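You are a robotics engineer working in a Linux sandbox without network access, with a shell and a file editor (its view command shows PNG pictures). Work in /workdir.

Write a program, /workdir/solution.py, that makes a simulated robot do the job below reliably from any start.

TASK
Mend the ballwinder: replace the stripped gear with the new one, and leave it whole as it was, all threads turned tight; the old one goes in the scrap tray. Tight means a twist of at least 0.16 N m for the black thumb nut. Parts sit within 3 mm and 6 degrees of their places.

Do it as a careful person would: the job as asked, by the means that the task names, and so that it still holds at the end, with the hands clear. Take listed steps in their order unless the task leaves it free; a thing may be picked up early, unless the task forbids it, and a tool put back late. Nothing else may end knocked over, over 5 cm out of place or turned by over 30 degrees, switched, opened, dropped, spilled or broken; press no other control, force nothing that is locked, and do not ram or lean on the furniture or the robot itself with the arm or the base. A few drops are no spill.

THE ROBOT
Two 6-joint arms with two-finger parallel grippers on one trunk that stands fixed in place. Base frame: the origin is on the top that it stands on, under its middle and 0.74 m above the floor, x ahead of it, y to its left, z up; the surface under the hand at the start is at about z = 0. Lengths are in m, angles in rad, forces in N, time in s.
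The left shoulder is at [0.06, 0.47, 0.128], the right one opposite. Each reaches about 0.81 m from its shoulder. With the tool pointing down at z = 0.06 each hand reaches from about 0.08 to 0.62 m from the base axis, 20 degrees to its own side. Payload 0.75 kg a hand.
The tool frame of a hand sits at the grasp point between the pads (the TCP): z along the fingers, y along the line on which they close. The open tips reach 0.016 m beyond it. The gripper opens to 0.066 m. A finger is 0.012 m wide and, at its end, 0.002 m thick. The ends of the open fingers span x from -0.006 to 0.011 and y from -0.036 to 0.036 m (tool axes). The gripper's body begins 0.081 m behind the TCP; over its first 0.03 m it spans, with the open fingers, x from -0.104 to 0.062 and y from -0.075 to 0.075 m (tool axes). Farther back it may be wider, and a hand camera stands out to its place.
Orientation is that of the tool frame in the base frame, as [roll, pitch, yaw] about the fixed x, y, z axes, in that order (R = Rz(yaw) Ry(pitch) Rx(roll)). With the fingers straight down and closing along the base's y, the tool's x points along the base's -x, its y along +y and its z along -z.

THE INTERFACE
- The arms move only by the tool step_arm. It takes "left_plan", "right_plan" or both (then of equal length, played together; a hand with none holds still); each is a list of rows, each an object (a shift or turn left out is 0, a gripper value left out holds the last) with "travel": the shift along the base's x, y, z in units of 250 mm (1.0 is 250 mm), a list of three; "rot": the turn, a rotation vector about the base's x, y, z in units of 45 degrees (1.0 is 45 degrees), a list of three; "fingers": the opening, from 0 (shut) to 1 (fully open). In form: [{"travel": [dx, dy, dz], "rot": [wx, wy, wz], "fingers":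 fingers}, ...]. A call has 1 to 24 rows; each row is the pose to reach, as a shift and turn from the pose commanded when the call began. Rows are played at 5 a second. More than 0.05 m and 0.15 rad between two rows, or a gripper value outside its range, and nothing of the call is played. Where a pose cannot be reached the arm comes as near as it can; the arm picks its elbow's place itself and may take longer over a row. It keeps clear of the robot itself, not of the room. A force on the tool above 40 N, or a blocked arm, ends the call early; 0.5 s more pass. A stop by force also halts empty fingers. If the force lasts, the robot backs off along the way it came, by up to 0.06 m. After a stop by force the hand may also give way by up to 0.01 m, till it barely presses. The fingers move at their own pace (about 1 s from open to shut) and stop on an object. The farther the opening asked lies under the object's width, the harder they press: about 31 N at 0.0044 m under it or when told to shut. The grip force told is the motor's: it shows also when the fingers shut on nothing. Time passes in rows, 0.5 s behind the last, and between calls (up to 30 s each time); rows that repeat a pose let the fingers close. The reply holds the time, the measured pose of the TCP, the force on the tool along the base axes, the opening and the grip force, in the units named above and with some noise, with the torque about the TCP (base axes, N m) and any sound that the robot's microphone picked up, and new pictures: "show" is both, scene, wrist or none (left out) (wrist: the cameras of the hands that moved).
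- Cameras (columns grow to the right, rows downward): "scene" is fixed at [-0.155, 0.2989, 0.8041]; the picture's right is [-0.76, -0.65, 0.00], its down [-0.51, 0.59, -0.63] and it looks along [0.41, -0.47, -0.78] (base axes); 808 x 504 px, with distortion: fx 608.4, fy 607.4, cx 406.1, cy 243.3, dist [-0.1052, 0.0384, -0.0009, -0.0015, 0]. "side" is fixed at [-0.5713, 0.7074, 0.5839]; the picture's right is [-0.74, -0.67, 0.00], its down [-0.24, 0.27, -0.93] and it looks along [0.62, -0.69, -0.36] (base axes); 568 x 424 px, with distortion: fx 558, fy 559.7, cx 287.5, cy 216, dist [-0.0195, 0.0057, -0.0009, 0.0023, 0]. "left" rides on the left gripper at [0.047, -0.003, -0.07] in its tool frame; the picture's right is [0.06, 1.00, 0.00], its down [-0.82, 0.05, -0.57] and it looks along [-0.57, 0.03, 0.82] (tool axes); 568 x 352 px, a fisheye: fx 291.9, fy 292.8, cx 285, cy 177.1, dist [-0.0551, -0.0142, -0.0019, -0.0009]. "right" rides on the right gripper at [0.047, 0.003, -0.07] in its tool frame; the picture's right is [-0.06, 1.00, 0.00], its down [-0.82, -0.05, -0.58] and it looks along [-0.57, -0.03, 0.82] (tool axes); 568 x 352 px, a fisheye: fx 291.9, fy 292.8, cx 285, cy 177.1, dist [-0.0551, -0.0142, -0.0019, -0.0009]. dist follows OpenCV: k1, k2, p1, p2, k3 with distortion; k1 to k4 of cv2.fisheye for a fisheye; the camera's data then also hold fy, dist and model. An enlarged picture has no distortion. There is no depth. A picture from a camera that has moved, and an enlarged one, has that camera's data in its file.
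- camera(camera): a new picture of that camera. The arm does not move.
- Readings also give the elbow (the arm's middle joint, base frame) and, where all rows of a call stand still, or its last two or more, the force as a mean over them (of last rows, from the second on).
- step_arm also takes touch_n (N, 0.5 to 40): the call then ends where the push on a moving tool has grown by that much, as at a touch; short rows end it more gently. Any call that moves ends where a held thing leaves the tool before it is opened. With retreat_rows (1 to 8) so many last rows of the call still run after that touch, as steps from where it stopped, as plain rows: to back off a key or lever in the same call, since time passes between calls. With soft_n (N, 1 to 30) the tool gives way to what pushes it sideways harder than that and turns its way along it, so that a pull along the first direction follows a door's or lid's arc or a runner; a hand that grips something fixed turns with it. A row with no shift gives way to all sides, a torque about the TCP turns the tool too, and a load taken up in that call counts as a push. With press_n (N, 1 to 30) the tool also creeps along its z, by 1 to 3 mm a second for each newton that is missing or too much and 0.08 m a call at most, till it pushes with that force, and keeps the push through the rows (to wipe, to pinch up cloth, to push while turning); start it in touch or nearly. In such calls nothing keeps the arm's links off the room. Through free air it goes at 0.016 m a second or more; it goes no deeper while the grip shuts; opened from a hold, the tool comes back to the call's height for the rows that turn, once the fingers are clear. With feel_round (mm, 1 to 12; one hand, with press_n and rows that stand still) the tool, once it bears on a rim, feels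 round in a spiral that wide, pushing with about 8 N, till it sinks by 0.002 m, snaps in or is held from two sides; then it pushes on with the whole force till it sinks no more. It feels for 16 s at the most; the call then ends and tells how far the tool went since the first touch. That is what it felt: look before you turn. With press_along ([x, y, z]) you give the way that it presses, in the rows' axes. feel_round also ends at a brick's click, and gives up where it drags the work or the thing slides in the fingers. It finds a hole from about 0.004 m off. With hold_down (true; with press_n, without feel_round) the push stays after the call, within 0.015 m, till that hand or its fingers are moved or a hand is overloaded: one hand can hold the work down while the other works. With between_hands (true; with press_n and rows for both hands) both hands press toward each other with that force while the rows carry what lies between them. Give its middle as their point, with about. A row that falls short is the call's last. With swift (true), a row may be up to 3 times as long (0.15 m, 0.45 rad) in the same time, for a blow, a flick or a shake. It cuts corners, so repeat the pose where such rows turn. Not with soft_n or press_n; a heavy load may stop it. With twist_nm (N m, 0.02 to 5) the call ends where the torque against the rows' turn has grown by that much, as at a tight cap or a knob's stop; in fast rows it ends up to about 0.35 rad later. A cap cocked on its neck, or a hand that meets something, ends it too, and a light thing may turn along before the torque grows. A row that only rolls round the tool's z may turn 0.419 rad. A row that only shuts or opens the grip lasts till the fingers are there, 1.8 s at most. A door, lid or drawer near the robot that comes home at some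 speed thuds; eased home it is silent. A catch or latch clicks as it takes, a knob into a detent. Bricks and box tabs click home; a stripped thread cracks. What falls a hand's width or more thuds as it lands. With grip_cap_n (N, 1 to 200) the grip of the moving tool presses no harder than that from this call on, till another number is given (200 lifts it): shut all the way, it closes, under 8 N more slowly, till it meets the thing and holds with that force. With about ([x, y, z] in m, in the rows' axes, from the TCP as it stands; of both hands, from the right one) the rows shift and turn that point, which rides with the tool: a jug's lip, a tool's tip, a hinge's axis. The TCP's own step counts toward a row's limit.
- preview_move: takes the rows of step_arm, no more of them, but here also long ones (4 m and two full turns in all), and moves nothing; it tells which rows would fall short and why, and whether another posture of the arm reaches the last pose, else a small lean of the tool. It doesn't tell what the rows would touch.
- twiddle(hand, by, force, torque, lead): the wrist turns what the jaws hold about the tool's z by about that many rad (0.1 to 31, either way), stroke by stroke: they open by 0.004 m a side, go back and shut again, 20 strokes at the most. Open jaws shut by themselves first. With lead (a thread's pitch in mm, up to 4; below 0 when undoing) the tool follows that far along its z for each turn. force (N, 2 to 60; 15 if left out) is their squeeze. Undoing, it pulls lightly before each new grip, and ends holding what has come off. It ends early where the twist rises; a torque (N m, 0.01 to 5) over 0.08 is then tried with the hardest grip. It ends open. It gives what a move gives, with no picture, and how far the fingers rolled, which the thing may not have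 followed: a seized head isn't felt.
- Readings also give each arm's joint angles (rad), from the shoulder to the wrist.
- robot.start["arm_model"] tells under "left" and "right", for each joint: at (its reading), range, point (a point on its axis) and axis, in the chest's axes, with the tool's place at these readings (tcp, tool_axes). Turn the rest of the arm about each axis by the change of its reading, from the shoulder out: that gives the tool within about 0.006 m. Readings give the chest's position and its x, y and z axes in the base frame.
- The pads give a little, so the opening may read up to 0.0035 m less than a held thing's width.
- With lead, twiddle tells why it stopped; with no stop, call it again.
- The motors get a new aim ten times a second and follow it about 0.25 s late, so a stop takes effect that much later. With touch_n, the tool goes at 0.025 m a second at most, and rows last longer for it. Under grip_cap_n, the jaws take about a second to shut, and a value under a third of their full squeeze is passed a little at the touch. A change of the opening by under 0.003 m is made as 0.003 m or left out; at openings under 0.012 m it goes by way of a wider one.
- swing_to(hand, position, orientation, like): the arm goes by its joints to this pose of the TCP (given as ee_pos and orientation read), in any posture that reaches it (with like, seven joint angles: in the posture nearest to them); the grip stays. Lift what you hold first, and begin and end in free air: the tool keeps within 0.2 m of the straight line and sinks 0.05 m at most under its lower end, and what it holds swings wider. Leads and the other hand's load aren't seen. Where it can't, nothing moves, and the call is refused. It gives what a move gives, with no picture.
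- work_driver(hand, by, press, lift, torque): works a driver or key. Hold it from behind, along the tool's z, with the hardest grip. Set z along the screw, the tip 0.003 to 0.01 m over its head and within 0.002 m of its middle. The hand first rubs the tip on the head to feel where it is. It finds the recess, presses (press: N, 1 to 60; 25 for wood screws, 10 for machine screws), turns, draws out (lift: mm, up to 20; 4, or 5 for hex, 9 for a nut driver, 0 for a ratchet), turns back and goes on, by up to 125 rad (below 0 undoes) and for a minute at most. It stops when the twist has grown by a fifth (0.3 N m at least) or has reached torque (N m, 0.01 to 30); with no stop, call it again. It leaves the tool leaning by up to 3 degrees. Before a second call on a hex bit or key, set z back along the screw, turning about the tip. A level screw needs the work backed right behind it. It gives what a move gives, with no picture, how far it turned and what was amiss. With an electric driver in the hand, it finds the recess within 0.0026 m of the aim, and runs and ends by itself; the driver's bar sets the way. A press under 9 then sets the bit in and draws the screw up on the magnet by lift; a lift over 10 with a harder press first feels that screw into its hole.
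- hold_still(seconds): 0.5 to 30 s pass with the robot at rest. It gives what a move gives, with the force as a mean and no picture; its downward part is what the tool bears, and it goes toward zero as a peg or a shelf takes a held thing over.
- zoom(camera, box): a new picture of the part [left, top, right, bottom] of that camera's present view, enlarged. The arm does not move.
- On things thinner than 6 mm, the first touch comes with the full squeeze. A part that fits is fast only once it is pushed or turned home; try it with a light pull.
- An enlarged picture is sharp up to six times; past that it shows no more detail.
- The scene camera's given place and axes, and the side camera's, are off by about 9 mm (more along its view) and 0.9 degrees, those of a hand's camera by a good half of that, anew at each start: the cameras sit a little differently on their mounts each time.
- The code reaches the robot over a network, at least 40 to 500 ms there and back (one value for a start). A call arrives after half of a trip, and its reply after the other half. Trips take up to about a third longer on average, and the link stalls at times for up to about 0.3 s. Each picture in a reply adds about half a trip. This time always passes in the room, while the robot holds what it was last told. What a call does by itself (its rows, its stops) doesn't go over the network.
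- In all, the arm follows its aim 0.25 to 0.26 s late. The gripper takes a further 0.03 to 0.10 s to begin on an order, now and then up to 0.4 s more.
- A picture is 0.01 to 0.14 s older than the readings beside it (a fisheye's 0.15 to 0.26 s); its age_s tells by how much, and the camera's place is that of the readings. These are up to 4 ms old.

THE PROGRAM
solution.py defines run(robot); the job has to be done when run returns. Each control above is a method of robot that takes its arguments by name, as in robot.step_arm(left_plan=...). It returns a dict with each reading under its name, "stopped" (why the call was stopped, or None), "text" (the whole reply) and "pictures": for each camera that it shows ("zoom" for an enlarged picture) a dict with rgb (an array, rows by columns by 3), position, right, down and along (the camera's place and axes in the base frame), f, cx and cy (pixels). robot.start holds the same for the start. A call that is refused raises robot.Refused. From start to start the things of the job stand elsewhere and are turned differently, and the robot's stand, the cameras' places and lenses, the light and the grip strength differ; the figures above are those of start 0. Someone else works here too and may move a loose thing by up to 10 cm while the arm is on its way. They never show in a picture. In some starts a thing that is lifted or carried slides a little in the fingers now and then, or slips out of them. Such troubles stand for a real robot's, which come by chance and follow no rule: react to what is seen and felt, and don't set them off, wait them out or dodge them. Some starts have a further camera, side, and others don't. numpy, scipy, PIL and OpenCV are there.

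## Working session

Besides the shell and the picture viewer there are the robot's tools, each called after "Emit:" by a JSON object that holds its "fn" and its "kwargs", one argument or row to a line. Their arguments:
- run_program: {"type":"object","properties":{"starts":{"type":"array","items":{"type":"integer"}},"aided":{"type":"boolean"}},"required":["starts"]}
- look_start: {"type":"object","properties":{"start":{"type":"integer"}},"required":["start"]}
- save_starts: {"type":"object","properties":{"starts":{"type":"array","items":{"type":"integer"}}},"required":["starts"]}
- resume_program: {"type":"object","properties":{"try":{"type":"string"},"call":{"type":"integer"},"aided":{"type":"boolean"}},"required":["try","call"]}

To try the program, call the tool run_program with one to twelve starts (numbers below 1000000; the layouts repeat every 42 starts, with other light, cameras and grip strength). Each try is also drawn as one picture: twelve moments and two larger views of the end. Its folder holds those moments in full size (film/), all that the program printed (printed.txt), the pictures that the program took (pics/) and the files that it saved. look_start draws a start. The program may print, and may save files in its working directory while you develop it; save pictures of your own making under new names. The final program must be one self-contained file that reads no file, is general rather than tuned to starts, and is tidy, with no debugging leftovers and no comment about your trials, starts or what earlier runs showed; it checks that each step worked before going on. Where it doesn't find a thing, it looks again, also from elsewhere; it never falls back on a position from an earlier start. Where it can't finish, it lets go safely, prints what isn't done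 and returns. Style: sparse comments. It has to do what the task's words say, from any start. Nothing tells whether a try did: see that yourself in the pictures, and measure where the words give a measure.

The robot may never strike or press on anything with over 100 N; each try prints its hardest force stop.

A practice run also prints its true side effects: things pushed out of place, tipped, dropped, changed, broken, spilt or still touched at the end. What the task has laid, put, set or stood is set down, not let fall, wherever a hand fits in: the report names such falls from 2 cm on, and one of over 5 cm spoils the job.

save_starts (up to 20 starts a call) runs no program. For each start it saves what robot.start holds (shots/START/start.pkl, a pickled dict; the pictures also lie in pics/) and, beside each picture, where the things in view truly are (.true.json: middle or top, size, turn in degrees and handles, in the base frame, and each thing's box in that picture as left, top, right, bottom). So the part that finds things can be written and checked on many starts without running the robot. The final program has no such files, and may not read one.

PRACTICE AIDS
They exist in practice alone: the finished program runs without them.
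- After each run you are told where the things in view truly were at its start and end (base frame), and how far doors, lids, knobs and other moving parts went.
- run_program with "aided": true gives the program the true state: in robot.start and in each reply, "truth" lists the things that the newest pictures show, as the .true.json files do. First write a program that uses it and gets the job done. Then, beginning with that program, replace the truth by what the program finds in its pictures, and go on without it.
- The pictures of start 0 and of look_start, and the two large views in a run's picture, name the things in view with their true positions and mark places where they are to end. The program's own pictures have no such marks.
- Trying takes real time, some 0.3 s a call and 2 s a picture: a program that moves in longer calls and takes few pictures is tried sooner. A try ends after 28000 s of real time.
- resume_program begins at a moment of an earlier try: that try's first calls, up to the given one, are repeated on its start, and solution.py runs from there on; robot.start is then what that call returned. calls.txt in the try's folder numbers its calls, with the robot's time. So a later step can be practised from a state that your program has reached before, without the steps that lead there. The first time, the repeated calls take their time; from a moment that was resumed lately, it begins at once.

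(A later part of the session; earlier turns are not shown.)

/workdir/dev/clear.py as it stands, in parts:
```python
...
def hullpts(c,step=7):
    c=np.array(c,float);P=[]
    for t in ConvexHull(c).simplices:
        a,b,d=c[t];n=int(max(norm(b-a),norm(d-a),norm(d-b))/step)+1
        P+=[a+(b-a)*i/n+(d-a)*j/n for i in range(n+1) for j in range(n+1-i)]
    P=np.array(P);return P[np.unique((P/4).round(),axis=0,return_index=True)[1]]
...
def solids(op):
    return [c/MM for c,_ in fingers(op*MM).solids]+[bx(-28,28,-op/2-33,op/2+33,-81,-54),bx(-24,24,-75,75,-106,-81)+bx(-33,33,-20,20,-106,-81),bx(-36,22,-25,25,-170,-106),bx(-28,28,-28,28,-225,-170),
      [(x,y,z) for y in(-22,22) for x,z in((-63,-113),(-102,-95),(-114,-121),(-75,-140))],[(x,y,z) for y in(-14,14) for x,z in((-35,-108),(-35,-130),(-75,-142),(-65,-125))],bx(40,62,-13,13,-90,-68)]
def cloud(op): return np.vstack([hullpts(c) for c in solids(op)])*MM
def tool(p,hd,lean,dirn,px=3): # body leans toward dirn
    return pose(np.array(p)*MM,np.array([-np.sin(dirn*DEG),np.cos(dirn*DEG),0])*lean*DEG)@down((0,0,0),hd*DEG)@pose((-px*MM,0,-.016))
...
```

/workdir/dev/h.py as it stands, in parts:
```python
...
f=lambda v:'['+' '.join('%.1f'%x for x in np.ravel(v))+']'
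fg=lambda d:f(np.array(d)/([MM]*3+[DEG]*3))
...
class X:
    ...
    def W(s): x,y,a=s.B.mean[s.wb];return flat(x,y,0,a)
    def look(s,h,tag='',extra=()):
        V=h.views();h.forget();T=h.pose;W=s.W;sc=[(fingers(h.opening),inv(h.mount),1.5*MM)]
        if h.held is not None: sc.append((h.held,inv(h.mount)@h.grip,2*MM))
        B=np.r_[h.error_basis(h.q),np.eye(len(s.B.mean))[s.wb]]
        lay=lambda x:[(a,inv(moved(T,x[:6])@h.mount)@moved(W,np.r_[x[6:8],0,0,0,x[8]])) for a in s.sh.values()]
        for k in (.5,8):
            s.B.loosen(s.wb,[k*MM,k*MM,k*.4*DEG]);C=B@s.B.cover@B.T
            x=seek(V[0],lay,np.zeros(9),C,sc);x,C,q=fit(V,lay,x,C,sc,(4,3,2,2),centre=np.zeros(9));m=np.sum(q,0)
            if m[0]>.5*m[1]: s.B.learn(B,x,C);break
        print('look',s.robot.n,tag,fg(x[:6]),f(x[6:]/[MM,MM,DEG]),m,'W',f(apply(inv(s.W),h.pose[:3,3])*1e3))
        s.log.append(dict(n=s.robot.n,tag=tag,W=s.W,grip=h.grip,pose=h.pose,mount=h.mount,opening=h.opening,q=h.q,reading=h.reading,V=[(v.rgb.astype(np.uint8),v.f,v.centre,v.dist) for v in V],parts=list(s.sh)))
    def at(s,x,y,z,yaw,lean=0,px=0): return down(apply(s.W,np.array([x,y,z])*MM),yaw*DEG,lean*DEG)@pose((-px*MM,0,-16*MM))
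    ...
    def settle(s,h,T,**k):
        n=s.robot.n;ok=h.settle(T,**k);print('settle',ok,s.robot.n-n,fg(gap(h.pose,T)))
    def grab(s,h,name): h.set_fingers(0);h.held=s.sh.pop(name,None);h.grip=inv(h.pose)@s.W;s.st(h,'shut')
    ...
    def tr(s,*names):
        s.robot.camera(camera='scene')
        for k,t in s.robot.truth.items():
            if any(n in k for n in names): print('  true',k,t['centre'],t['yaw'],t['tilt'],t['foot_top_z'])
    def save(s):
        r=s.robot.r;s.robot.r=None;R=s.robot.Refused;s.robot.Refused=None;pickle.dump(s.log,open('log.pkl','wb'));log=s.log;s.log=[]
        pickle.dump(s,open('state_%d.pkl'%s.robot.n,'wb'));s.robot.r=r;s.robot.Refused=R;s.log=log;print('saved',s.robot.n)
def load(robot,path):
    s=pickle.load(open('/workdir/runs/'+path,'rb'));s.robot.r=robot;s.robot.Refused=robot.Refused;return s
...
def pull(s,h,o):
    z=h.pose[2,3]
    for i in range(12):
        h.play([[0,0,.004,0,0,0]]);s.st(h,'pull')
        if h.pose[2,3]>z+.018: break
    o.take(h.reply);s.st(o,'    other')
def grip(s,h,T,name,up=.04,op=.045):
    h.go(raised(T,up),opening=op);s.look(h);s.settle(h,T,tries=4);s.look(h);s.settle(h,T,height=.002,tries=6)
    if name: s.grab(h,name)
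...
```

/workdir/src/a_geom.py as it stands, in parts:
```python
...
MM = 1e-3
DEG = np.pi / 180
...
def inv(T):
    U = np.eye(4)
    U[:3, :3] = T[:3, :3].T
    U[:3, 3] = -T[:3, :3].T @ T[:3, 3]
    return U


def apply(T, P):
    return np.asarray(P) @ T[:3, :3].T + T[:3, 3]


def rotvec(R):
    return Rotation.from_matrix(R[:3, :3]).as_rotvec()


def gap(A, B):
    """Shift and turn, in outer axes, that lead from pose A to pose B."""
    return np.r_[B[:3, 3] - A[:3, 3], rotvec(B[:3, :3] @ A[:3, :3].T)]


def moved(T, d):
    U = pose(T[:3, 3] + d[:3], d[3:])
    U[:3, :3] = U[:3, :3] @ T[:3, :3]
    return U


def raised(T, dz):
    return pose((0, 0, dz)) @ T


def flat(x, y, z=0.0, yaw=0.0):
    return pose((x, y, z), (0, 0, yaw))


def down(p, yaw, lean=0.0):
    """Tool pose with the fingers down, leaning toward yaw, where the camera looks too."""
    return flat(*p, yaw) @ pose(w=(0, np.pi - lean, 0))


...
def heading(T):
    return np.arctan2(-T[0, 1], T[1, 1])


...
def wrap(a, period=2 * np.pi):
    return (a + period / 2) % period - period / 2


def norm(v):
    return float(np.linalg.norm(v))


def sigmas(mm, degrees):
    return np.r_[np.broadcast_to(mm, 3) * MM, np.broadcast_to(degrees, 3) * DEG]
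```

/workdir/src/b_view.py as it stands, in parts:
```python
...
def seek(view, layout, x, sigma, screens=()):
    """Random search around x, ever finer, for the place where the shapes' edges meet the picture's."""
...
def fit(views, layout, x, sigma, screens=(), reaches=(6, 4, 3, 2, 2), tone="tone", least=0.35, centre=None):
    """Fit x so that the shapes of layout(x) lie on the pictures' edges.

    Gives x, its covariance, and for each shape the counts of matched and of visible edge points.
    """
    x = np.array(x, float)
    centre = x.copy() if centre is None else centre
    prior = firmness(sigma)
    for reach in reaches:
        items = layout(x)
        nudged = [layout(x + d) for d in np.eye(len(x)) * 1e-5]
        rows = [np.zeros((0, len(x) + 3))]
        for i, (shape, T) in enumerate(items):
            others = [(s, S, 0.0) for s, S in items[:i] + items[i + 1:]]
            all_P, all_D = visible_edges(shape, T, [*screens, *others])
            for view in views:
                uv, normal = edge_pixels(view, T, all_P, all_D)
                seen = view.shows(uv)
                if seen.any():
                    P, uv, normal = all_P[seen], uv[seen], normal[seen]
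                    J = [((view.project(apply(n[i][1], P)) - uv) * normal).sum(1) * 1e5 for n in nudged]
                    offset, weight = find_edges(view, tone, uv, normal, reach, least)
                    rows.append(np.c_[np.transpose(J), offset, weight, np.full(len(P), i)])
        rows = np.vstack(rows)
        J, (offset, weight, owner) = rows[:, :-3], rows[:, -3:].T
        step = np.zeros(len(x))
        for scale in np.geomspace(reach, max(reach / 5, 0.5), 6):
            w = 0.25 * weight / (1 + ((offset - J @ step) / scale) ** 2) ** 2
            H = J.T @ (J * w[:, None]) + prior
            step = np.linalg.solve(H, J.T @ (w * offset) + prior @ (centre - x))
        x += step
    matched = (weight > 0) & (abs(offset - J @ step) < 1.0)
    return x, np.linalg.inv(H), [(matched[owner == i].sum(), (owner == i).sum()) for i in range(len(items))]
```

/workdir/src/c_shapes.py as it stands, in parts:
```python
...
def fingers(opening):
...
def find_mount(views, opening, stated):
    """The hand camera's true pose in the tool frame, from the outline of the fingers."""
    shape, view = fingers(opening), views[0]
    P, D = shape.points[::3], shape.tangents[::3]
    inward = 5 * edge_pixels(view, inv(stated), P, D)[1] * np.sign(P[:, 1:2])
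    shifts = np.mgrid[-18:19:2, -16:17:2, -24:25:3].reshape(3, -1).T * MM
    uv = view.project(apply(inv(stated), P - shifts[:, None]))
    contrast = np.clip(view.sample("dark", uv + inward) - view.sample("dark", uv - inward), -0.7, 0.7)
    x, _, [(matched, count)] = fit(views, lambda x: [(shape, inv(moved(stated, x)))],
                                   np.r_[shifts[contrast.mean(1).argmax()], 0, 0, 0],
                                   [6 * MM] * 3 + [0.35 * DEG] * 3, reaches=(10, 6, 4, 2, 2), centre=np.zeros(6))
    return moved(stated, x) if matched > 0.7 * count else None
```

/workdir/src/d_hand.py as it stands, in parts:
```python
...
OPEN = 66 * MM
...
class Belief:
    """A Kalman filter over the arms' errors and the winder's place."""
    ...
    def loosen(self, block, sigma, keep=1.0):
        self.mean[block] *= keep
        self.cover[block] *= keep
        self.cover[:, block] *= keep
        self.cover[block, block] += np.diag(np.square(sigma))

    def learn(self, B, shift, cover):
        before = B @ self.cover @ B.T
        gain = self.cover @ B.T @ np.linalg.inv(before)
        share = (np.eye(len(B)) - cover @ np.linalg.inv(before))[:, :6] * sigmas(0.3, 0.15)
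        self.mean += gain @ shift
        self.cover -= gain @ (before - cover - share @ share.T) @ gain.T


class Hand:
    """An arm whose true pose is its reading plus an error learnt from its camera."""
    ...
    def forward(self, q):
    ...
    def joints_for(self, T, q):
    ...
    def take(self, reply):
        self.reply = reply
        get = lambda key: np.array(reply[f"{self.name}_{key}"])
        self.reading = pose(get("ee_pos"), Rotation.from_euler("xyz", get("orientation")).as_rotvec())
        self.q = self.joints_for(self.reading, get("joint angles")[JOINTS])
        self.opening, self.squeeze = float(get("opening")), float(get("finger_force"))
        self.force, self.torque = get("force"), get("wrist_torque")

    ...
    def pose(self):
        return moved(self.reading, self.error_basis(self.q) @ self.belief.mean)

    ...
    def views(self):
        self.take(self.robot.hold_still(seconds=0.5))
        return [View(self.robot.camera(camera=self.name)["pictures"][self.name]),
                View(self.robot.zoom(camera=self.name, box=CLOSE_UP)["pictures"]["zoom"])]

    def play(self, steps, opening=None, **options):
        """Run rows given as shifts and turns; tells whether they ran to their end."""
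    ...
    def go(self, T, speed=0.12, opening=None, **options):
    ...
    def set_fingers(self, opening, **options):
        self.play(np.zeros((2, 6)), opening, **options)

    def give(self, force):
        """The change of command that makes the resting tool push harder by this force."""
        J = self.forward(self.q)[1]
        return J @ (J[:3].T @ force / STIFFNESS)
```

```bash
cd /workdir && cat > dev/clear2.py <<'E'
from clear import *
cyl=lambda x,y,zr:hullpts([(x+r*np.cos(a),y+r*np.sin(a),z) for z,r in zr for a in np.arange(12)*np.pi/6])*MM
cone=cyl(41,0,((49,24),(68,24),(139,13),(170,13)))
nuts=np.vstack([cyl(x,0,((45,12),(60,12))) for x in (-100,100)])
tn=cKDTree(nuts)
for name,pp,phs,op,hp,hop,dirn,ex in (('crank/cone top',(-47,0,53),((-90,0),),20,(41,0,139),0,0,np.zeros((0,3))),('cone/plate',(41,0,117),((90,0),(45,0),(30,0),(135,0),(135,25),(180,30)),26,(-45,0,45),18,180,cone),('cone/hub',(41,0,117),((135,25),(180,30),(150,30)),26,(-47,0,70),0,180,cone)):
    c1,c2=cloud(op),cloud(hop)
    for ph,pl in phs:
        A=apply(tool(pp,ph,pl,ph+180),c1);t=cKDTree(np.r_[A,A+[0,0,.025],ex])
        print(name,'puller hd',ph,pl,'; holder hd rel natural -180..150')
        for lean in (20,30):
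            print('  lean',lean,[ '%d'%(t.query(B:=apply(tool(hp,hd+dirn+180,lean,dirn),c2))[0].min()*1e3) for hd in range(-180,180,30)])
E
cd dev && python3 clear2.py | tr -d "',"
```

```text
crank/cone top puller hd -90 0 ; holder hd rel natural -180..150
  lean 20 [8 3 2 7 2 1 1 1 2 7 2 2]
  lean 30 [9 9 10 13 10 10 11 10 10 13 10 9]
cone/plate puller hd 90 0 ; holder hd rel natural -180..150
  lean 20 [28 30 10 11 7 0 0 0 8 11 10 29]
  lean 30 [44 46 26 26 25 7 0 1 24 26 26 46]
cone/plate puller hd 45 0 ; holder hd rel natural -180..150
  lean 20 [22 25 20 6 4 0 0 0 18 6 8 36]
  lean 30 [39 41 35 24 21 5 1 1 32 24 26 49]
cone/plate puller hd 30 0 ; holder hd rel natural -180..150
  lean 20 [27 27 15 10 9 1 0 0 14 10 9 38]
  lean 30 [43 44 27 27 26 6 1 6 24 27 28 47]
cone/plate puller hd 135 0 ; holder hd rel natural -180..150
  lean 20 [23 36 8 4 17 0 0 11 2 3 22 25]
  lean 30 [39 48 24 23 31 1 0 16 20 23 37 41]
cone/plate puller hd 135 25 ; holder hd rel natural -180..150
  lean 20 [40 47 26 25 32 0 3 34 25 26 38 41]
  lean 30 [57 53 45 45 52 21 22 46 43 45 51 53]
cone/plate puller hd 180 30 ; holder hd rel natural -180..150
  lean 20 [43 47 38 35 34 32 19 32 34 35 38 47]
  lean 30 [57 53 51 53 52 53 44 53 52 53 51 53]
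cone/hub puller hd 135 25 ; holder hd rel natural -180..150
  lean 20 [39 39 24 21 26 1 5 22 24 23 44 39]
  lean 30 [55 58 42 40 45 23 15 27 41 42 59 55]
cone/hub puller hd 180 30 ; holder hd rel natural -180..150
  lean 20 [48 52 44 41 41 29 25 29 41 41 44 52]
  lean 30 [59 59 61 62 61 36 27 36 61 62 61 59]
cone/hub puller hd 150 30 ; holder hd rel natural -180..150
  lean 20 [48 52 39 38 41 16 20 30 38 39 44 51]
  lean 30 [59 59 60 58 61 40 22 41 59 60 61 59]
```

```bash
cd /workdir && cat > dev/clear3.py <<'E'
from clear import *
from types import SimpleNamespace as NS
st=pickle.load(open('/workdir/shots/0/start.pkl','rb'));B=Belief();H={n:Hand(NS(start=st),n,B) for n in ('left','right')}
cyl=lambda x,y,zr:hullpts([(x+r*np.cos(a),y+r*np.sin(a),z) for z,r in zr for a in np.arange(12)*np.pi/6],4)*MM
parts=np.vstack([cyl(x,0,((45,12),(60,12))) for x in (-100,100)]+[cyl(41,0,((50,3),(63,3)))])
tn=cKDTree(parts)
LAY=[(flat(.14,.05,0,-np.pi/2),'left','right'),(flat(.11,-.05,0,np.pi/2),'right','left'),(flat(.16,-.1,0,np.pi/2),'right','left')]
def pole(P): return (np.hypot(P[:,0]+.28*np.maximum(P[:,2]-.08,0),P[:,1])-np.where(P[:,2]<.06,.047,np.where(P[:,2]<.1,.035,.02))).min()
def ik(h,T):
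    q=np.array([1.4,.2,1.6,0,1.3,0]);T0=h.forward(q)[0]
    for k in np.linspace(0,1,6): q=h.joints_for(moved(T0,k*gap(T0,T)),q)
    return q
c1=cloud(20);c2=cloud(0)
for pl in (0,15,25):
    Tp=tool((-47,0,53),-90,pl,90);A=apply(Tp,c1);t=cKDTree(np.r_[A,A+[0,0,.025]])
    print('puller lean',pl,'pole',[int(1e3*pole(apply(W,A))) for W,_,_ in LAY])
    for x in (22,56,66):
        res=[]
        for lean in (10,20,30):
            for dirn in (-60,-30,0,30,60):
                for hd in range(-165,180,15):
                    T=tool((x,0,45),hd+180,lean,dirn);P=apply(T,c2);d=t.query(P[::3])[0].min()
                    if d<.008: continue
                    qs=[ik(H[c],W@T) for W,k,c in LAY]
                    if max(abs(q[5]) for q in qs)>2.9: continue
                    res.append((int(d*1e3),'l%d d%d h%d'%(lean,dirn,hd),int(1e3*tn.query(P[P[:,2]<.08])[0].min()),int(1e3*min(pole(apply(W,P)) for W,_,_ in LAY)),round(float(min(q[4] for q in qs)),1)))
        print('  x',x,sorted([r for r in res if r[2]>=3 and r[3]>15])[::-1][:4])
E
cd dev && time python3 clear3.py | tr -d "',"
```

```text
puller lean 0 pole [72 85 154]
  x 22 []
  x 56 [(20 l30 d30 h-120 5 19 0.5) (20 l30 d-30 h135 3 38 0.5) (18 l30 d-30 h30 8 38 0.5) (16 l30 d0 h-45 3 26 0.4)]
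  x 66 [(22 l30 d-60 h120 6 25 0.8) (16 l30 d30 h-15 3 30 0.5) (13 l20 d-30 h30 3 54 0.7) (11 l20 d60 h-120 6 17 0.9)]
puller lean 15 pole [102 63 130]
  x 22 []
  x 56 [(32 l30 d-30 h15 8 40 0.5) (30 l30 d-30 h120 5 49 0.5) (24 l30 d-30 h105 7 36 0.5) (23 l30 d0 h30 4 43 0.4)]
  x 66 [(37 l30 d-30 h15 3 47 0.5) (26 l30 d-60 h-75 7 28 0.8) (25 l20 d-30 h120 3 56 0.7) (22 l30 d-60 h120 6 25 0.8)]
puller lean 25 pole [115 44 111]
  x 22 [(8 l30 d-60 h135 3 16 0.9)]
  x 56 [(40 l30 d-30 h105 7 36 0.5) (34 l30 d-30 h-75 7 46 0.5) (32 l30 d-30 h15 8 40 0.5) (30 l30 d-30 h120 5 49 0.5)]
  x 66 [(42 l30 d-30 h15 3 47 0.5) (35 l30 d-60 h-90 7 22 0.8) (32 l30 d-30 h0 3 40 0.5) (28 l20 d-30 h105 5 39 0.7)]
real	0m33.974s
user	0m34.080s
sys	0m0.058s
```

```bash
cd /workdir && python3 - <<'E'
p='src/b_view.py';s=open(p).read()
s=s.replace('''    Gives x, its covariance, and for each shape the counts of matched and of visible edge points.
''','''    Gives x, its covariance, and the share of edge points matched in the worst direction.
''')
s=s.replace("rows = [np.zeros((0, len(x) + 3))]","rows = [np.zeros((0, len(x) + 4))]")
s=s.replace("offset, weight, np.full(len(P), i)])","offset, weight, normal])")
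s=s.replace("J, (offset, weight, owner) = rows[:, :-3], rows[:, -3:].T","J, offset, weight, normal = rows[:, :-4], rows[:, -4], rows[:, -3], rows[:, -2:]")
a=s.index("    matched = (weight > 0)")
s=s[:a]+'''    matched = normal[(weight > 0) & (abs(offset - J @ step) < 1.0)]
    shares = np.linalg.eigvals(np.linalg.solve(normal.T @ normal + np.eye(2), matched.T @ matched))
    return x, np.linalg.inv(H), shares.real.min()
'''
open(p,'w').write(s)
p='src/c_shapes.py';s=open(p).read()
s=s.replace("x, _, [(matched, count)] = fit(","x, _, score = fit(").replace("matched > 0.7 * count","score > 0.6").replace("\n                                   ","\n                      ")
open(p,'w').write(s)
p='dev/h.py';s=open(p).read()
a=s.index("        for k in (.5,8):");b=s.index("        s.log.append")
s=s[:a]+'''        res=[];s.B.loosen(s.wb,[.5*MM,.5*MM,.2*DEG])
        for k in (0,12):
            sg=np.array([k*MM,k*MM,k*.3*DEG]);C=B@s.B.cover@B.T+np.diag(np.r_[np.zeros(6),sg]**2)
            x=seek(V[0],lay,np.zeros(9),C,sc);x,C,q=fit(V,lay,x,C,sc,(4,3,2,2),centre=np.zeros(9));res.append((q-.004*k,x,C,sg))
            if q>.62: break
        q,x,C,sg=max(res,key=lambda r:r[0])
        if q>.4: s.B.loosen(s.wb,sg);s.B.learn(B,x,C)
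        print('look',s.robot.n,tag,fg(x[:6]),f(x[6:]/[MM,MM,DEG]),['%.2f'%r[0] for r in res])
'''+s[b:]
s+='''
def relax(h): h.play([gap(h.forward(h.q+h.slack)[0],h.forward(h.q)[0])])
def row(d,op=None):
    r={"travel":(d[:3]/.25).tolist(),"rot":(d[3:]/(45*DEG)).tolist()}
    if op is not None: r['fingers']=op/OPEN
    return r
def rollrows(h,turn,shift,step=.44):
    ax=-h.reading[:3,2];n=int(abs(turn)/step)+1
    return [row(np.r_[shift,ax*turn]*k/n) for k in range(1,n+1)]
def run_rows(s,h,rows,**k): h.take(s.robot.step_arm(**{h.name+'_plan':rows},**k))
def undo(s,h,x,a,b,n=70,every=1,z=49):
    relax(h);print(h.reply.get(h.name+" joints allow a turn about the tool's z of"));done=0
    for i in range(n):
        t=time.time();t0=h.reply['t']
        miss=apply(s.W,np.array([x,0,z+done/6.283])*MM)-apply(h.pose,(0,0,.016))
        run_rows(s,h,[row(np.zeros(6),.033)]+rollrows(h,a-h.q[5],np.clip(.4*miss,-.001,.001))+[],swift=True)
        if i%every==0: s.st(h,'  back')
        run_rows(s,h,[row(np.zeros(6),0)]+rollrows(h,b-a,[0,0,(b-a)/6.283*MM]),swift=True);done+=b-a
        if i%every==0: s.st(h,'%.1f turns %.0f/%.0fs'%(done/6.283,time.time()-t,h.reply['t']-t0))
        if done>25 and i%every==0:
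            z0=h.pose[2,3];h.play([[0,0,.009,0,0,0]]);print('   pull',f((h.pose[2,3]-z0)*1e3),f(h.force))
            if h.pose[2,3]>z0+.003: break
            h.play([[0,0,-.009,0,0,0]])
'''
open(p,'w').write(s)
E
cat > solution.py <<'E'
import sys; sys.path.insert(0,'/workdir/dev')
from h import *
def run(robot):
    s=X(robot,flat(.14,.05,0,-np.pi/2));L,R=s.H['left'],s.H['right']
    L.go(down((.17,.22,.22),-np.pi/2));R.go(down((.17,-.14,.22),np.pi/2));s.look(R);s.look(L)
    grip(s,L,s.at(-100,0,49,-90),None,.035,.036);s.save()
    undo(s,L,-100,-2.6,2.6,16);s.tr('nut1','base','crank');s.look(L);s.save()
E
```

```text
(no output)
```

Emit:
{"fn": "run_program", "kwargs": {
  "starts": [0],
  "aided": true
}}

```text
start 0: the program ran to its end; ended at 87 s after 52 calls; force stops 1, the hardest at 40 N; side effects: none; picture: runs/011_start0/film.png
truly, at the start (base frame, m): large drive gear middle [0.14, 0.097, 0.035], turned -90.0 degrees; spindle pinion middle [0.14, 0.009, 0.035], turned -90.0 degrees; new gear middle [0.114, -0.157, 0.01], turned -24.0 degrees; bridge plate middle [0.14, 0.05, 0.042], turned -90.0 degrees; black thumb nut middle [0.14, 0.15, 0.052], turned -90.0 degrees; black thumb nut middle [0.14, -0.05, 0.052], turned -90.0 degrees; ballwinder crank middle [0.119, 0.097, 0.073], turned -90.0 degrees; winding cone middle [0.14, 0.009, 0.094], turned -90.0 degrees; stripped gear middle [0.14, 0.041, 0.028], turned -90.0 degrees; scrap tray top [0.249, -0.297, 0.004], turned -79.0 degrees; leaflet middle [0.445, 0.062, 0.133], turned -74.0 degrees; ballwinder base middle [0.14, 0.05, 0.029], turned -90.0 degrees; scrap tray middle [0.249, -0.297, 0.013], turned -79.0 degrees
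truly, at the end (base frame, m): large drive gear middle [0.153, 0.094, 0.035], turned -66.0 degrees; spindle pinion middle [0.161, 0.007, 0.035], turned -101.0 degrees; new gear middle [0.114, -0.157, 0.01], turned -24.0 degrees; bridge plate middle [0.157, 0.048, 0.042], turned -85.0 degrees; black thumb nut middle [0.148, 0.147, 0.058], turned -7.0 degrees; black thumb nut middle [0.166, -0.052, 0.052], turned -85.0 degrees; ballwinder crank middle [0.134, 0.086, 0.073], turned -66.0 degrees; winding cone middle [0.161, 0.007, 0.094], turned -101.0 degrees; stripped gear middle [0.158, 0.039, 0.028], turned -85.0 degrees; scrap tray top [0.249, -0.297, 0.004], turned -79.0 degrees; ballwinder base middle [0.157, 0.048, 0.029], turned -85.0 degrees; scrap tray middle [0.249, -0.297, 0.013], turned -79.0 degrees; leaflet middle [0.445, 0.062, 0.133], turned -74.0 degrees
ip [-101.8 -1.0 49.5] ax [-1.1 1.0] hd 133 F [-1.7 5.7 -1.3] Tz 0.00 op 33.0 sq 0
0.8 turns 11/6s #23 tip [-101.7 -0.1 50.4] ax [-1.9 1.6] hd 70 F [1.1 -0.1 4.1] Tz -0.04 op 24.0 sq 31
  back #24 tip [-100.3 0.8 48.1] ax [-1.0 2.7] hd 135 F [2.1 -6.2 -0.8] Tz -0.08 op 33.0 sq 0
1.7 turns 12/7s #25 tip [-99.0 -1.3 49.7] ax [-2.5 2.9] hd 72 F [1.0 -4.0 1.5] Tz -0.06 op 22.4 sq 31
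  back #26 tip [-100.6 1.6 49.5] ax [-1.5 3.9] hd 136 F [2.3 -5.4 -0.7] Tz -0.01 op 33.4 sq 0
2.5 turns 11/7s #27 tip [-98.9 -1.5 51.2] ax [-3.0 4.3] hd 72 F [1.6 -6.3 1.0] Tz 0.00 op 22.4 sq 31
  back #28 tip [-101.4 1.9 49.6] ax [-1.8 5.4] hd 135 F [2.0 -7.3 -0.3] Tz -0.02 op 32.6 sq 0
3.3 turns 12/7s #29 tip [-99.5 -1.0 51.8] ax [-3.2 5.5] hd 73 F [0.4 -8.0 -2.7] Tz -0.07 op 24.2 sq 31
  back #30 tip [-101.5 3.2 51.9] ax [-2.5 6.3] hd 135 F [0.7 -2.8 -1.0] Tz 0.00 op 33.2 sq 0
4.1 turns 12/7s #31 tip [-98.6 -1.3 53.7] ax [-3.9 6.4] hd 72 F [0.1 -7.8 1.2] Tz -0.03 op 22.9 sq 32
   pull [0.4] [0.7 -7.7 -13.8]
  back #34 tip [-101.0 3.9 51.5] ax [-2.5 8.0] hd 135 F [2.0 -6.6 -0.7] Tz -0.01 op 32.8 sq 0
5.0 turns 11/7s #35 tip [-99.7 -0.8 53.9] ax [-4.0 8.2] hd 72 F [0.7 -5.5 1.0] Tz -0.01 op 22.9 sq 31
   pull [0.2] [0.3 -4.9 -14.6]
  back #38 tip [-101.8 3.3 51.5] ax [-2.4 9.6] hd 135 F [1.7 -5.5 -1.5] Tz -0.02 op 32.8 sq 0
   #39 step_arm: stopped in row 12 (left hand): the force on the tool passed its limit at 40 N (the readings are from after the stop); the commanded pose is now the measured one
5.8 turns 12/6s #39 tip [-106.0 -11.3 54.5] ax [-4.3 12.4] hd -11 F [-0.5 0.2 2.4] Tz 0.03 op 15.8 sq 31
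   pull [1.1] [-1.2 -1.3 -13.5]
  back #42 tip [-107.9 -8.8 56.6] ax [-4.3 14.5] hd 133 F [-0.2 5.6 3.3] Tz 0.05 op 33.2 sq 2
   #43 step_arm: stopped in row 6 (left hand): the held thing left the tool; the commanded pose is now the measured one
6.6 turns 11/5s #43 tip [-106.7 -13.1 56.1] ax [-3.6 15.6] hd -116 F [1.1 -2.9 1.5] Tz 0.05 op 0.0 sq 24
   pull [2.4] [0.4 0.2 -3.3]
  back #46 tip [-112.9 -16.1 57.9] ax [-4.8 17.6] hd 132 F [-5.0 15.2 10.4] Tz 0.38 op 34.3 sq 4
7.4 turns 14/6s #47 tip [-106.2 -13.7 52.6] ax [-6.7 17.5] hd 70 F [1.8 -5.2 -1.0] Tz -0.02 op 0.0 sq 22
   pull [5.5] [0.8 -0.6 -4.6]
  true black thumb nut1 [0.148, 0.147, 0.058] -7.0 0 [0.05, 0.065]
  true ballwinder crank [0.134, 0.086, 0.073] -66.0 0 [0.049, 0.097]
  true ballwinder base [0.157, 0.048, 0.029] -85.0 0 [0.0, 0.057]
look 52  [-0.4 -0.1 -0.6 -0.5 -0.3 -0.1] [15.9 -2.6 4.9] ['0.21', '0.39']
saved 52
```

```bash
cd /workdir; head -c 2000 runs/011_start0/printed.txt
```

```text
look 5  [8.6 -4.0 4.2 -2.5 -2.0 0.5] [-0.2 -0.1 -0.1] ['0.70']
look 8  [7.5 3.4 2.9 3.9 -4.3 -3.9] [-0.2 0.1 0.2] ['0.73']
look 12  [2.4 1.8 -4.7 -0.3 0.5 -0.5] [0.1 -0.2 -0.1] ['0.73']
settle False 4 [0.3 -1.2 1.0 -0.4 -0.1 0.0]
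look 19  [0.2 0.3 -0.2 -0.3 0.1 -0.1] [-0.0 -0.1 0.0] ['0.67']
settle True 1 [0.0 0.6 -0.3 0.1 -0.0 0.1]
saved 20
[2.793, -3.142]
  back #22 tip [-101.8 -1.0 49.5] ax [-1.1 1.0] hd 133 F [-1.7 5.7 -1.3] Tz 0.00 op 33.0 sq 0
0.8 turns 11/6s #23 tip [-101.7 -0.1 50.4] ax [-1.9 1.6] hd 70 F [1.1 -0.1 4.1] Tz -0.04 op 24.0 sq 31
  back #24 tip [-100.3 0.8 48.1] ax [-1.0 2.7] hd 135 F [2.1 -6.2 -0.8] Tz -0.08 op 33.0 sq 0
1.7 turns 12/7s #25 tip [-99.0 -1.3 49.7] ax [-2.5 2.9] hd 72 F [1.0 -4.0 1.5] Tz -0.06 op 22.4 sq 31
  back #26 tip [-100.6 1.6 49.5] ax [-1.5 3.9] hd 136 F [2.3 -5.4 -0.7] Tz -0.01 op 33.4 sq 0
2.5 turns 11/7s #27 tip [-98.9 -1.5 51.2] ax [-3.0 4.3] hd 72 F [1.6 -6.3 1.0] Tz 0.00 op 22.4 sq 31
  back #28 tip [-101.4 1.9 49.6] ax [-1.8 5.4] hd 135 F [2.0 -7.3 -0.3] Tz -0.02 op 32.6 sq 0
3.3 turns 12/7s #29 tip [-99.5 -1.0 51.8] ax [-3.2 5.5] hd 73 F [0.4 -8.0 -2.7] Tz -0.07 op 24.2 sq 31
  back #30 tip [-101.5 3.2 51.9] ax [-2.5 6.3] hd 135 F [0.7 -2.8 -1.0] Tz 0.00 op 33.2 sq 0
4.1 turns 12/7s #31 tip [-98.6 -1.3 53.7] ax [-3.9 6.4] hd 72 F [0.1 -7.8 1.2] Tz -0.03 op 22.9 sq 32
   pull [0.4] [0.7 -7.7 -13.8]
  back #34 tip [-101.0 3.9 51.5] ax [-2.5 8.0] hd 135 F [2.0 -6.6 -0.7] Tz -0.01 op 32.8 sq 0
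5.0 turns 11/7s #35 tip [-99.7 -0.8 53.9] ax [-4.0 8.2] hd 72 F [0.7 -5.5 1.0] Tz -0.01 op 22.9 sq 31
   pull [0.2] [0.3 -4.9 -14.6]
  back #38 tip [-101.8 3.3 51.5] ax [-2.4 9.6] hd 135 F [1.7 -5.5 -1.5] Tz -0.02 op 32.8 sq 0
   #39 step_arm: stopped in row 12 (left hand): the force on the tool passed its limit at 40 N (the readings are from after the stop); the commanded pose is now the measured one
5.8 turns 12/6s #39 tip [-106.0 -11.3 54.5] ax [-4.3 12.4] hd -11 F [-0.5 0.2 2.4] Tz 0.03 op 15.8 sq 31
   pull [1.1] [-1.2 -1.3 
```

```bash
cd /workdir && python3 - <<'E'
import sys; sys.path.insert(0,'dev')
from h import *
from types import SimpleNamespace as NS
out=[]
for n in range(0,60,4):
    st=pickle.load(open(f'shots/{n}/start.pkl','rb'));B=Belief();l=''
    for k in ('left','right'):
        h=Hand(NS(start=st),k,B);u=h.reading[:2,3]-h.shoulder[:2];r=norm(u);u/=r;z=h.reading[:2,2]
        l+='r %.2f z %.2f pitch %.0f side %.0f yaw %.0f | '%(r,h.reading[2,3],1e3*z@u,1e3*(z[0]*u[1]-z[1]*u[0]),1e3*heading(h.reading))
    print(n,l)
E
```

```text
0 r 0.44 z 0.21 pitch -17 side 0 yaw -6 | r 0.45 z 0.24 pitch -15 side 1 yaw 4 | 
4 r 0.44 z 0.21 pitch -15 side -0 yaw -8 | r 0.41 z 0.27 pitch -15 side 1 yaw 5 | 
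8 r 0.42 z 0.27 pitch -18 side -1 yaw -6 | r 0.38 z 0.25 pitch -14 side -0 yaw 2 | 
12 r 0.40 z 0.32 pitch -16 side 1 yaw -4 | r 0.44 z 0.21 pitch -17 side 1 yaw 6 | 
16 r 0.43 z 0.21 pitch -18 side -1 yaw -6 | r 0.42 z 0.27 pitch -14 side 2 yaw 6 | 
20 r 0.43 z 0.21 pitch -17 side 1 yaw -6 | r 0.40 z 0.21 pitch -16 side 1 yaw 4 | 
24 r 0.43 z 0.26 pitch -15 side 2 yaw -5 | r 0.44 z 0.21 pitch -15 side 2 yaw 4 | 
28 r 0.41 z 0.21 pitch -16 side 0 yaw -6 | r 0.44 z 0.21 pitch -15 side 1 yaw 2 | 
32 r 0.48 z 0.26 pitch -20 side -0 yaw -5 | r 0.39 z 0.21 pitch -15 side -1 yaw 7 | 
36 r 0.42 z 0.21 pitch -14 side 0 yaw -6 | r 0.44 z 0.21 pitch -15 side 2 yaw 6 | 
40 r 0.40 z 0.28 pitch -14 side 0 yaw -2 | r 0.44 z 0.25 pitch -18 side -1 yaw 6 | 
44 r 0.39 z 0.26 pitch -15 side 1 yaw -4 | r 0.47 z 0.24 pitch -18 side 1 yaw 4 | 
48 r 0.43 z 0.21 pitch -17 side 2 yaw -4 | r 0.41 z 0.21 pitch -15 side 1 yaw 4 | 
52 r 0.36 z 0.30 pitch -15 side 1 yaw -4 | r 0.49 z 0.21 pitch -19 side 0 yaw 4 | 
56 r 0.42 z 0.27 pitch -15 side -1 yaw -6 | r 0.41 z 0.21 pitch -17 side -1 yaw 6 | 
```

```bash
cd /workdir/dev && python3 - <<'E'
from clear import *
import clear
def fine(c):
    c=np.array(c,float);P=[]
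    for t in ConvexHull(c).simplices:
        a,b,d=c[t];n=int(max(norm(b-a),norm(d-a),norm(d-b))/2)+1
        P+=[a+(b-a)*i/n+(d-a)*j/n for i in range(n+1) for j in range(n+1-i)]
    P=np.array(P);return P[np.unique((P/1.5).round(),axis=0,return_index=True)[1]]*MM
cyl=lambda x,y,zr:fine([(x+r*np.cos(a),y+r*np.sin(a),z) for z,r in zr for a in np.arange(16)*np.pi/8])
cone=cKDTree(np.r_[cyl(41,0,((62,24),(68,24))),cyl(41,0,((68,16),(139,12.7)))]);knob=cKDTree(cyl(-47,-43,((65,8),(97,8))));hub=cKDTree(cyl(-47,0,((49,10),(70,10))))
S=[fine(c) for c in solids(32)];names=['f','boss','f','boss','carr','rail','hous','wr','d405','br','cam']
for z in (49,53):
    print('nutB tips',z,[(hd,min((int(cone.query(apply(tool((100,0,z),180+hd,0,0,0),c),distance_upper_bound=.03)[0].clip(0,.03).min()*1e3),n) for c,n in zip(S,names) if n!='rail')) for hd in range(0,181,15)])
S=[fine(c) for c in solids(34)]
for lean in (0,5,10):
  for x in (-20,-15,-10,-5,0):
    print('unit',lean,x,[min((int(t.query(apply(tool((x,0,36),0,lean,180,3),c),distance_upper_bound=.02)[0].clip(0,.02).min()*1e3),n) for c,n in zip(S,names)) for t in (cone,knob,hub)])
E
```

```text
nutB tips 49 [(0, (17, 'carr')), (15, (15, 'carr')), (30, (9, 'carr')), (45, (0, 'carr')), (60, (0, 'carr')), (75, (0, 'carr')), (90, (0, 'carr')), (105, (0, 'boss')), (120, (0, 'boss')), (135, (0, 'boss')), (150, (3, 'cam')), (165, (0, 'cam')), (180, (0, 'cam'))]
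nutB tips 53 [(0, (17, 'carr')), (15, (15, 'carr')), (30, (9, 'carr')), (45, (0, 'carr')), (60, (0, 'carr')), (75, (0, 'carr')), (90, (0, 'carr')), (105, (0, 'carr')), (120, (0, 'boss')), (135, (0, 'boss')), (150, (3, 'cam')), (165, (0, 'cam')), (180, (0, 'cam'))]
unit 0 -20 [(12, 'rail'), (0, 'boss'), (15, 'f')]
unit 0 -15 [(7, 'rail'), (0, 'boss'), (18, 'f')]
unit 0 -10 [(2, 'rail'), (4, 'boss'), (20, 'boss')]
unit 0 -5 [(0, 'rail'), (9, 'boss'), (20, 'boss')]
unit 0 0 [(0, 'carr'), (14, 'boss'), (20, 'boss')]
unit 5 -20 [(20, 'boss'), (0, 'boss'), (13, 'f')]
unit 5 -15 [(15, 'rail'), (0, 'boss'), (16, 'f')]
unit 5 -10 [(10, 'rail'), (0, 'boss'), (19, 'f')]
unit 5 -5 [(5, 'rail'), (3, 'boss'), (20, 'boss')]
unit 5 0 [(1, 'rail'), (8, 'boss'), (20, 'boss')]
unit 10 -20 [(20, 'boss'), (0, 'boss'), (12, 'f')]
unit 10 -15 [(20, 'boss'), (0, 'boss'), (14, 'f')]
unit 10 -10 [(18, 'carr'), (0, 'boss'), (17, 'f')]
unit 10 -5 [(13, 'carr'), (0, 'boss'), (20, 'boss')]
unit 10 0 [(8, 'carr'), (2, 'boss'), (20, 'boss')]
```

```bash
cd /workdir && cat >> dev/h.py <<'E'
def leaned(s,p,hd,lean,dirn,px=0):
    return s.W@pose(np.array(p)*MM,np.array([-np.sin(dirn*DEG),np.cos(dirn*DEG),0])*lean*DEG)@down((0,0,0),hd*DEG)@pose((-px*MM,0,-.016))
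def swing(h,T,**k):
    az=np.arctan2(*(h.pose[:2,3]-h.shoulder[:2])[::-1]);az2=np.arctan2(*(T[:2,3]-h.shoulder[:2])[::-1])
    a,b=az+wrap(heading(h.pose)-az),az2+wrap(heading(T)-az2)
    if abs(a-b)>2: h.go(down((h.pose[:3,3]+T[:3,3])/2,(a+b)/2),**k)
    h.go(T,**k)
def hold(s,h,T):
    swing(h,raised(T(),.025),opening=.03);s.look(h);h.set_fingers(0);s.settle(h,raised(T(),.008),across=.0015,height=.003,turn=.03,tries=4);s.st(h,'above')
    h.go(raised(T(),-.001),speed=.02);s.st(h,'touch')
def push(s,h):
    for i in range(2): h.play([h.give([0,0,-8])]);s.st(h,'push')
def grip(s,h,T,name,up=.04,op=.045):
    swing(h,raised(T(),up),opening=op);s.look(h);s.settle(h,raised(T(),up*.6),across=.0015,height=.004,tries=3);s.settle(h,T(),across=.001,height=.002,tries=3);s.look(h);s.settle(h,T(),height=.002,tries=6)
    if name: s.grab(h,name)
def inhand(s,h):
    V=h.views();sc=[(fingers(h.opening),inv(h.mount),1.5*MM)];G=h.grip;lay=lambda x:[(h.held,inv(h.mount)@pose(x[:3],x[3:])@G)];sg=sigmas([3,.7,3],[1.5,5,2])
    x=seek(V[0],lay,np.zeros(6),sg,sc);x,C,q=fit(V,lay,x,sg,sc,(4,3,2,2),centre=np.zeros(6));h.grip=pose(x[:3],x[3:])@G;print('inhand',fg(x),'%.2f'%q)
    s.log.append(dict(n=s.robot.n,tag='inhand',W=s.W,grip=h.grip,pose=h.pose,mount=h.mount,opening=h.opening,V=[(v.rgb.astype(np.uint8),v.f,v.centre,v.dist) for v in V],parts=list(s.sh)))
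def put(s,h,P,op=.045,up=.06):
    T=lambda:P()@inv(h.grip);h.go(raised(T(),h.pose[2,3]-T()[2,3]));h.go(raised(T(),.025));s.look(h);s.settle(h,raised(T(),.008),across=.002,height=.003,tries=3)
    h.go(raised(T(),-.003),speed=.015);s.st(h,'down');h.set_fingers(op);h.held=None;s.st(h,'open');h.go(raised(h.pose,up))
def cycle(s,h,x,z,a,b,close=0,**k):
    T=h.pose;want=down(apply(s.W,np.array([x,0,z+16])*MM),heading(T));c=np.clip(.5*gap(T,want),-sigmas(1.5,.5),sigmas(1.5,.5))
    ax=-h.reading[:3,2]-.04*(h.reading[:3,3]-h.shoulder)*[1,1,0]
    rw=lambda t,op=None,dz=0:row(np.r_[c[:3]+[0,0,dz],rotvec(pose(w=c[3:])@pose(w=ax*t))],op)
    back=a-h.q[5];n=int(abs(back)/.44)+1
    if k.get('split') or 1:
        m=int(abs(b-a)/.44)+1
        rows=[row(np.zeros(6),.033)]+[rw(back*i/n) for i in range(1,n+1)]+[rw(back,close)]+[rw(back+(b-a)*i/m,None,(b-a)/6.283*MM*i/m) for i in range(1,m+1)]
    run_rows(s,h,rows,swift=True,**k)
def undo(s,h,x,a,b,n=20,z=50):
    relax(h);print(h.reply.get(h.name+" joints allow a turn about the tool's z of"),h.q[5]);done=0
    for i in range(n):
        t=time.time();t0=h.reply['t'];cycle(s,h,x,z+done,a,b);done+=(b-a)/6.283
        s.st(h,'%.1f turns %.0f/%.0fs'%(done,time.time()-t,h.reply['t']-t0))
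        if h.reply['stopped']: return
        if done>5:
            z0=h.pose[2,3];h.play([[0,0,.009,0,0,0]]);print('   pull',f((h.pose[2,3]-z0)*1e3),f(h.force))
            if h.pose[2,3]>z0+.003: break
            h.play([[0,0,-.009,0,0,0]])
E
cat > solution.py <<'E'
import sys; sys.path.insert(0,'/workdir/dev')
from h import *
def run(robot):
    s=X(robot,flat(.14,.05,0,-np.pi/2));L,R=s.H['left'],s.H['right']
    L.go(down((.17,.22,.22),0));R.go(down((.17,-.14,.22),0));s.look(R);s.look(L)
    L.go(leaned(s,(-80,0,140),150,28,180))
    hold(s,L,lambda:leaned(s,(-48,0,70),150,28,180))
    R.go(s.at(70,0,175,-45));grip(s,R,lambda:s.at(41,0,115,-45,px=3),'cone');s.save()
    push(s,L);pull(s,R,L);s.tr('cone','pinion','base')
    L.play([L.give([0,0,16])]);L.go(leaned(s,(-70,0,110),150,28,180),opening=.04);L.go(down((.17,.27,.16),0))
    R.go(raised(R.pose,.01));inhand(s,R);put(s,R,lambda:flat(.22,-.15,-.049,-np.pi/2)@pose((-.041,0,0)));R.go(s.at(100,0,130,0))
    grip(s,R,lambda:s.at(100,0,50,0),None,.03,.036);s.save()
    undo(s,R,100,-2.8,.6,26);s.tr('nut0','base');s.save()
E
```

```text
(no output)
```

Emit:
{"fn": "run_program", "kwargs": {
  "starts": [0],
  "aided": true
}}

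```text
start 0: the program ran to its end; ended at 132 s after 145 calls; force stops 0; side effects: wool nut is still touched; picture: runs/012_start0/film.png
truly, at the start (base frame, m): large drive gear middle [0.14, 0.097, 0.035], turned -90.0 degrees; spindle pinion middle [0.14, 0.009, 0.035], turned -90.0 degrees; new gear middle [0.114, -0.157, 0.01], turned -24.0 degrees; bridge plate middle [0.14, 0.05, 0.042], turned -90.0 degrees; black thumb nut middle [0.14, 0.15, 0.052], turned -90.0 degrees; black thumb nut middle [0.14, -0.05, 0.052], turned -90.0 degrees; ballwinder crank middle [0.119, 0.097, 0.073], turned -90.0 degrees; winding cone middle [0.14, 0.009, 0.094], turned -90.0 degrees; stripped gear middle [0.14, 0.041, 0.028], turned -90.0 degrees; scrap tray top [0.249, -0.297, 0.004], turned -79.0 degrees; leaflet middle [0.445, 0.062, 0.133], turned -74.0 degrees; ballwinder base middle [0.14, 0.05, 0.029], turned -90.0 degrees; scrap tray middle [0.249, -0.297, 0.013], turned -79.0 degrees
truly, at the end (base frame, m): large drive gear middle [0.14, 0.097, 0.035], turned -90.0 degrees; spindle pinion middle [0.14, 0.009, 0.035], turned -92.0 degrees; new gear middle [0.114, -0.157, 0.01], turned -24.0 degrees; bridge plate middle [0.14, 0.05, 0.042], turned -90.0 degrees; black thumb nut middle [0.14, 0.15, 0.052], turned -90.0 degrees; black thumb nut middle [0.14, -0.05, 0.053], turned -90.0 degrees; ballwinder crank middle [0.119, 0.097, 0.073], turned -90.0 degrees; winding cone middle [0.219, -0.147, 0.045], turned -90.0 degrees; stripped gear middle [0.14, 0.041, 0.028], turned -90.0 degrees; scrap tray top [0.249, -0.297, 0.004], turned -79.0 degrees; ballwinder base middle [0.14, 0.05, 0.029], turned -90.0 degrees; scrap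 tray middle [0.249, -0.297, 0.013], turned -79.0 degrees; leaflet middle [0.445, 0.062, 0.133], turned -74.0 degrees
nd out of reach, approached as far as the arm can: row 2 (row 2: joint 6 at its end (1 is at the shoulder); short by 0.004 m and 0.401 rad)
10.3 turns 2/1s #121 tip [103.1 4.3 51.9] ax [-3.9 0.4] hd -100 F [-2.5 4.2 0.9] Tz 0.06 op 33.0 sq 1
   pull [1.6] [-3.5 1.8 -4.5]
   #124 step_arm: right hand out of reach, approached as far as the arm can: row 2 (row 2: joint 6 at its end (1 is at the shoulder); short by 0.004 m and 0.401 rad)
10.8 turns 2/1s #124 tip [102.7 4.6 52.4] ax [-4.3 0.6] hd -100 F [-3.6 0.6 0.6] Tz 0.05 op 33.0 sq 2
   pull [2.0] [-3.6 1.3 -4.2]
   #127 step_arm: right hand out of reach, approached as far as the arm can: row 2 (row 2: joint 6 at its end (1 is at the shoulder); short by 0.003 m and 0.419 rad)
11.4 turns 2/1s #127 tip [103.0 4.7 53.4] ax [-4.6 0.5] hd -101 F [-4.1 0.1 -0.3] Tz 0.04 op 33.0 sq 2
   pull [1.0] [-4.0 3.0 -4.6]
   #130 step_arm: right hand out of reach, approached as far as the arm can: row 2 (row 2: joint 6 at its end (1 is at the shoulder); short by 0.004 m and 0.419 rad)
11.9 turns 2/1s #130 tip [103.4 4.4 51.9] ax [-5.0 0.7] hd -101 F [-2.0 4.5 0.9] Tz 0.03 op 33.0 sq 1
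   pull [1.3] [-2.5 2.8 -4.9]
   #133 step_arm: right hand out of reach, approached as far as the arm can: row 2 (row 2: joint 6 at its end (1 is at the shoulder); short by 0.004 m and 0.419 rad)
12.4 turns 2/1s #133 tip [103.3 4.2 51.4] ax [-5.1 0.8] hd -101 F [-2.5 6.0 0.6] Tz 0.08 op 33.2 sq 2
   pull [1.3] [-3.8 2.8 -5.3]
   #136 step_arm: right hand out of reach, approached as far as the arm can: row 2 (row 2: joint 6 at its end (1 is at the shoulder); short by 0.003 m and 0.419 rad)
13.0 turns 2/1s #136 tip [103.2 4.7 53.3] ax [-5.2 0.8] hd -101 F [-3.8 1.6 0.2] Tz 0.09 op 33.2 sq 2
   pull [1.5] [-4.9 0.9 -3.8]
   #139 step_arm: right hand out of reach, approached as far as the arm can: row 2 (row 2: joint 6 at its end (1 is at the shoulder); short by 0.003 m and 0.419 rad)
13.5 turns 2/1s #139 tip [102.6 4.9 54.1] ax [-5.5 1.0] hd -102 F [-4.5 1.6 2.9] Tz 0.06 op 33.2 sq 2
   pull [0.4] [-4.1 2.7 -3.1]
   #142 step_arm: right hand out of reach, approached as far as the arm can: row 2 (row 2: joint 6 at its end (1 is at the shoulder); short by 0.004 m and 0.401 rad)
14.1 turns 2/1s #142 tip [102.6 5.0 53.3] ax [-5.9 1.3] hd -102 F [-3.8 4.0 2.9] Tz 0.08 op 33.4 sq 2
   pull [0.5] [-4.8 3.8 -2.7]
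  true black thumb nut0 [0.14, -0.05, 0.053] -90.0 0 [0.045, 0.06]
  true ballwinder base [0.14, 0.05, 0.029] -90.0 0 [0.0, 0.057]
saved 145
```

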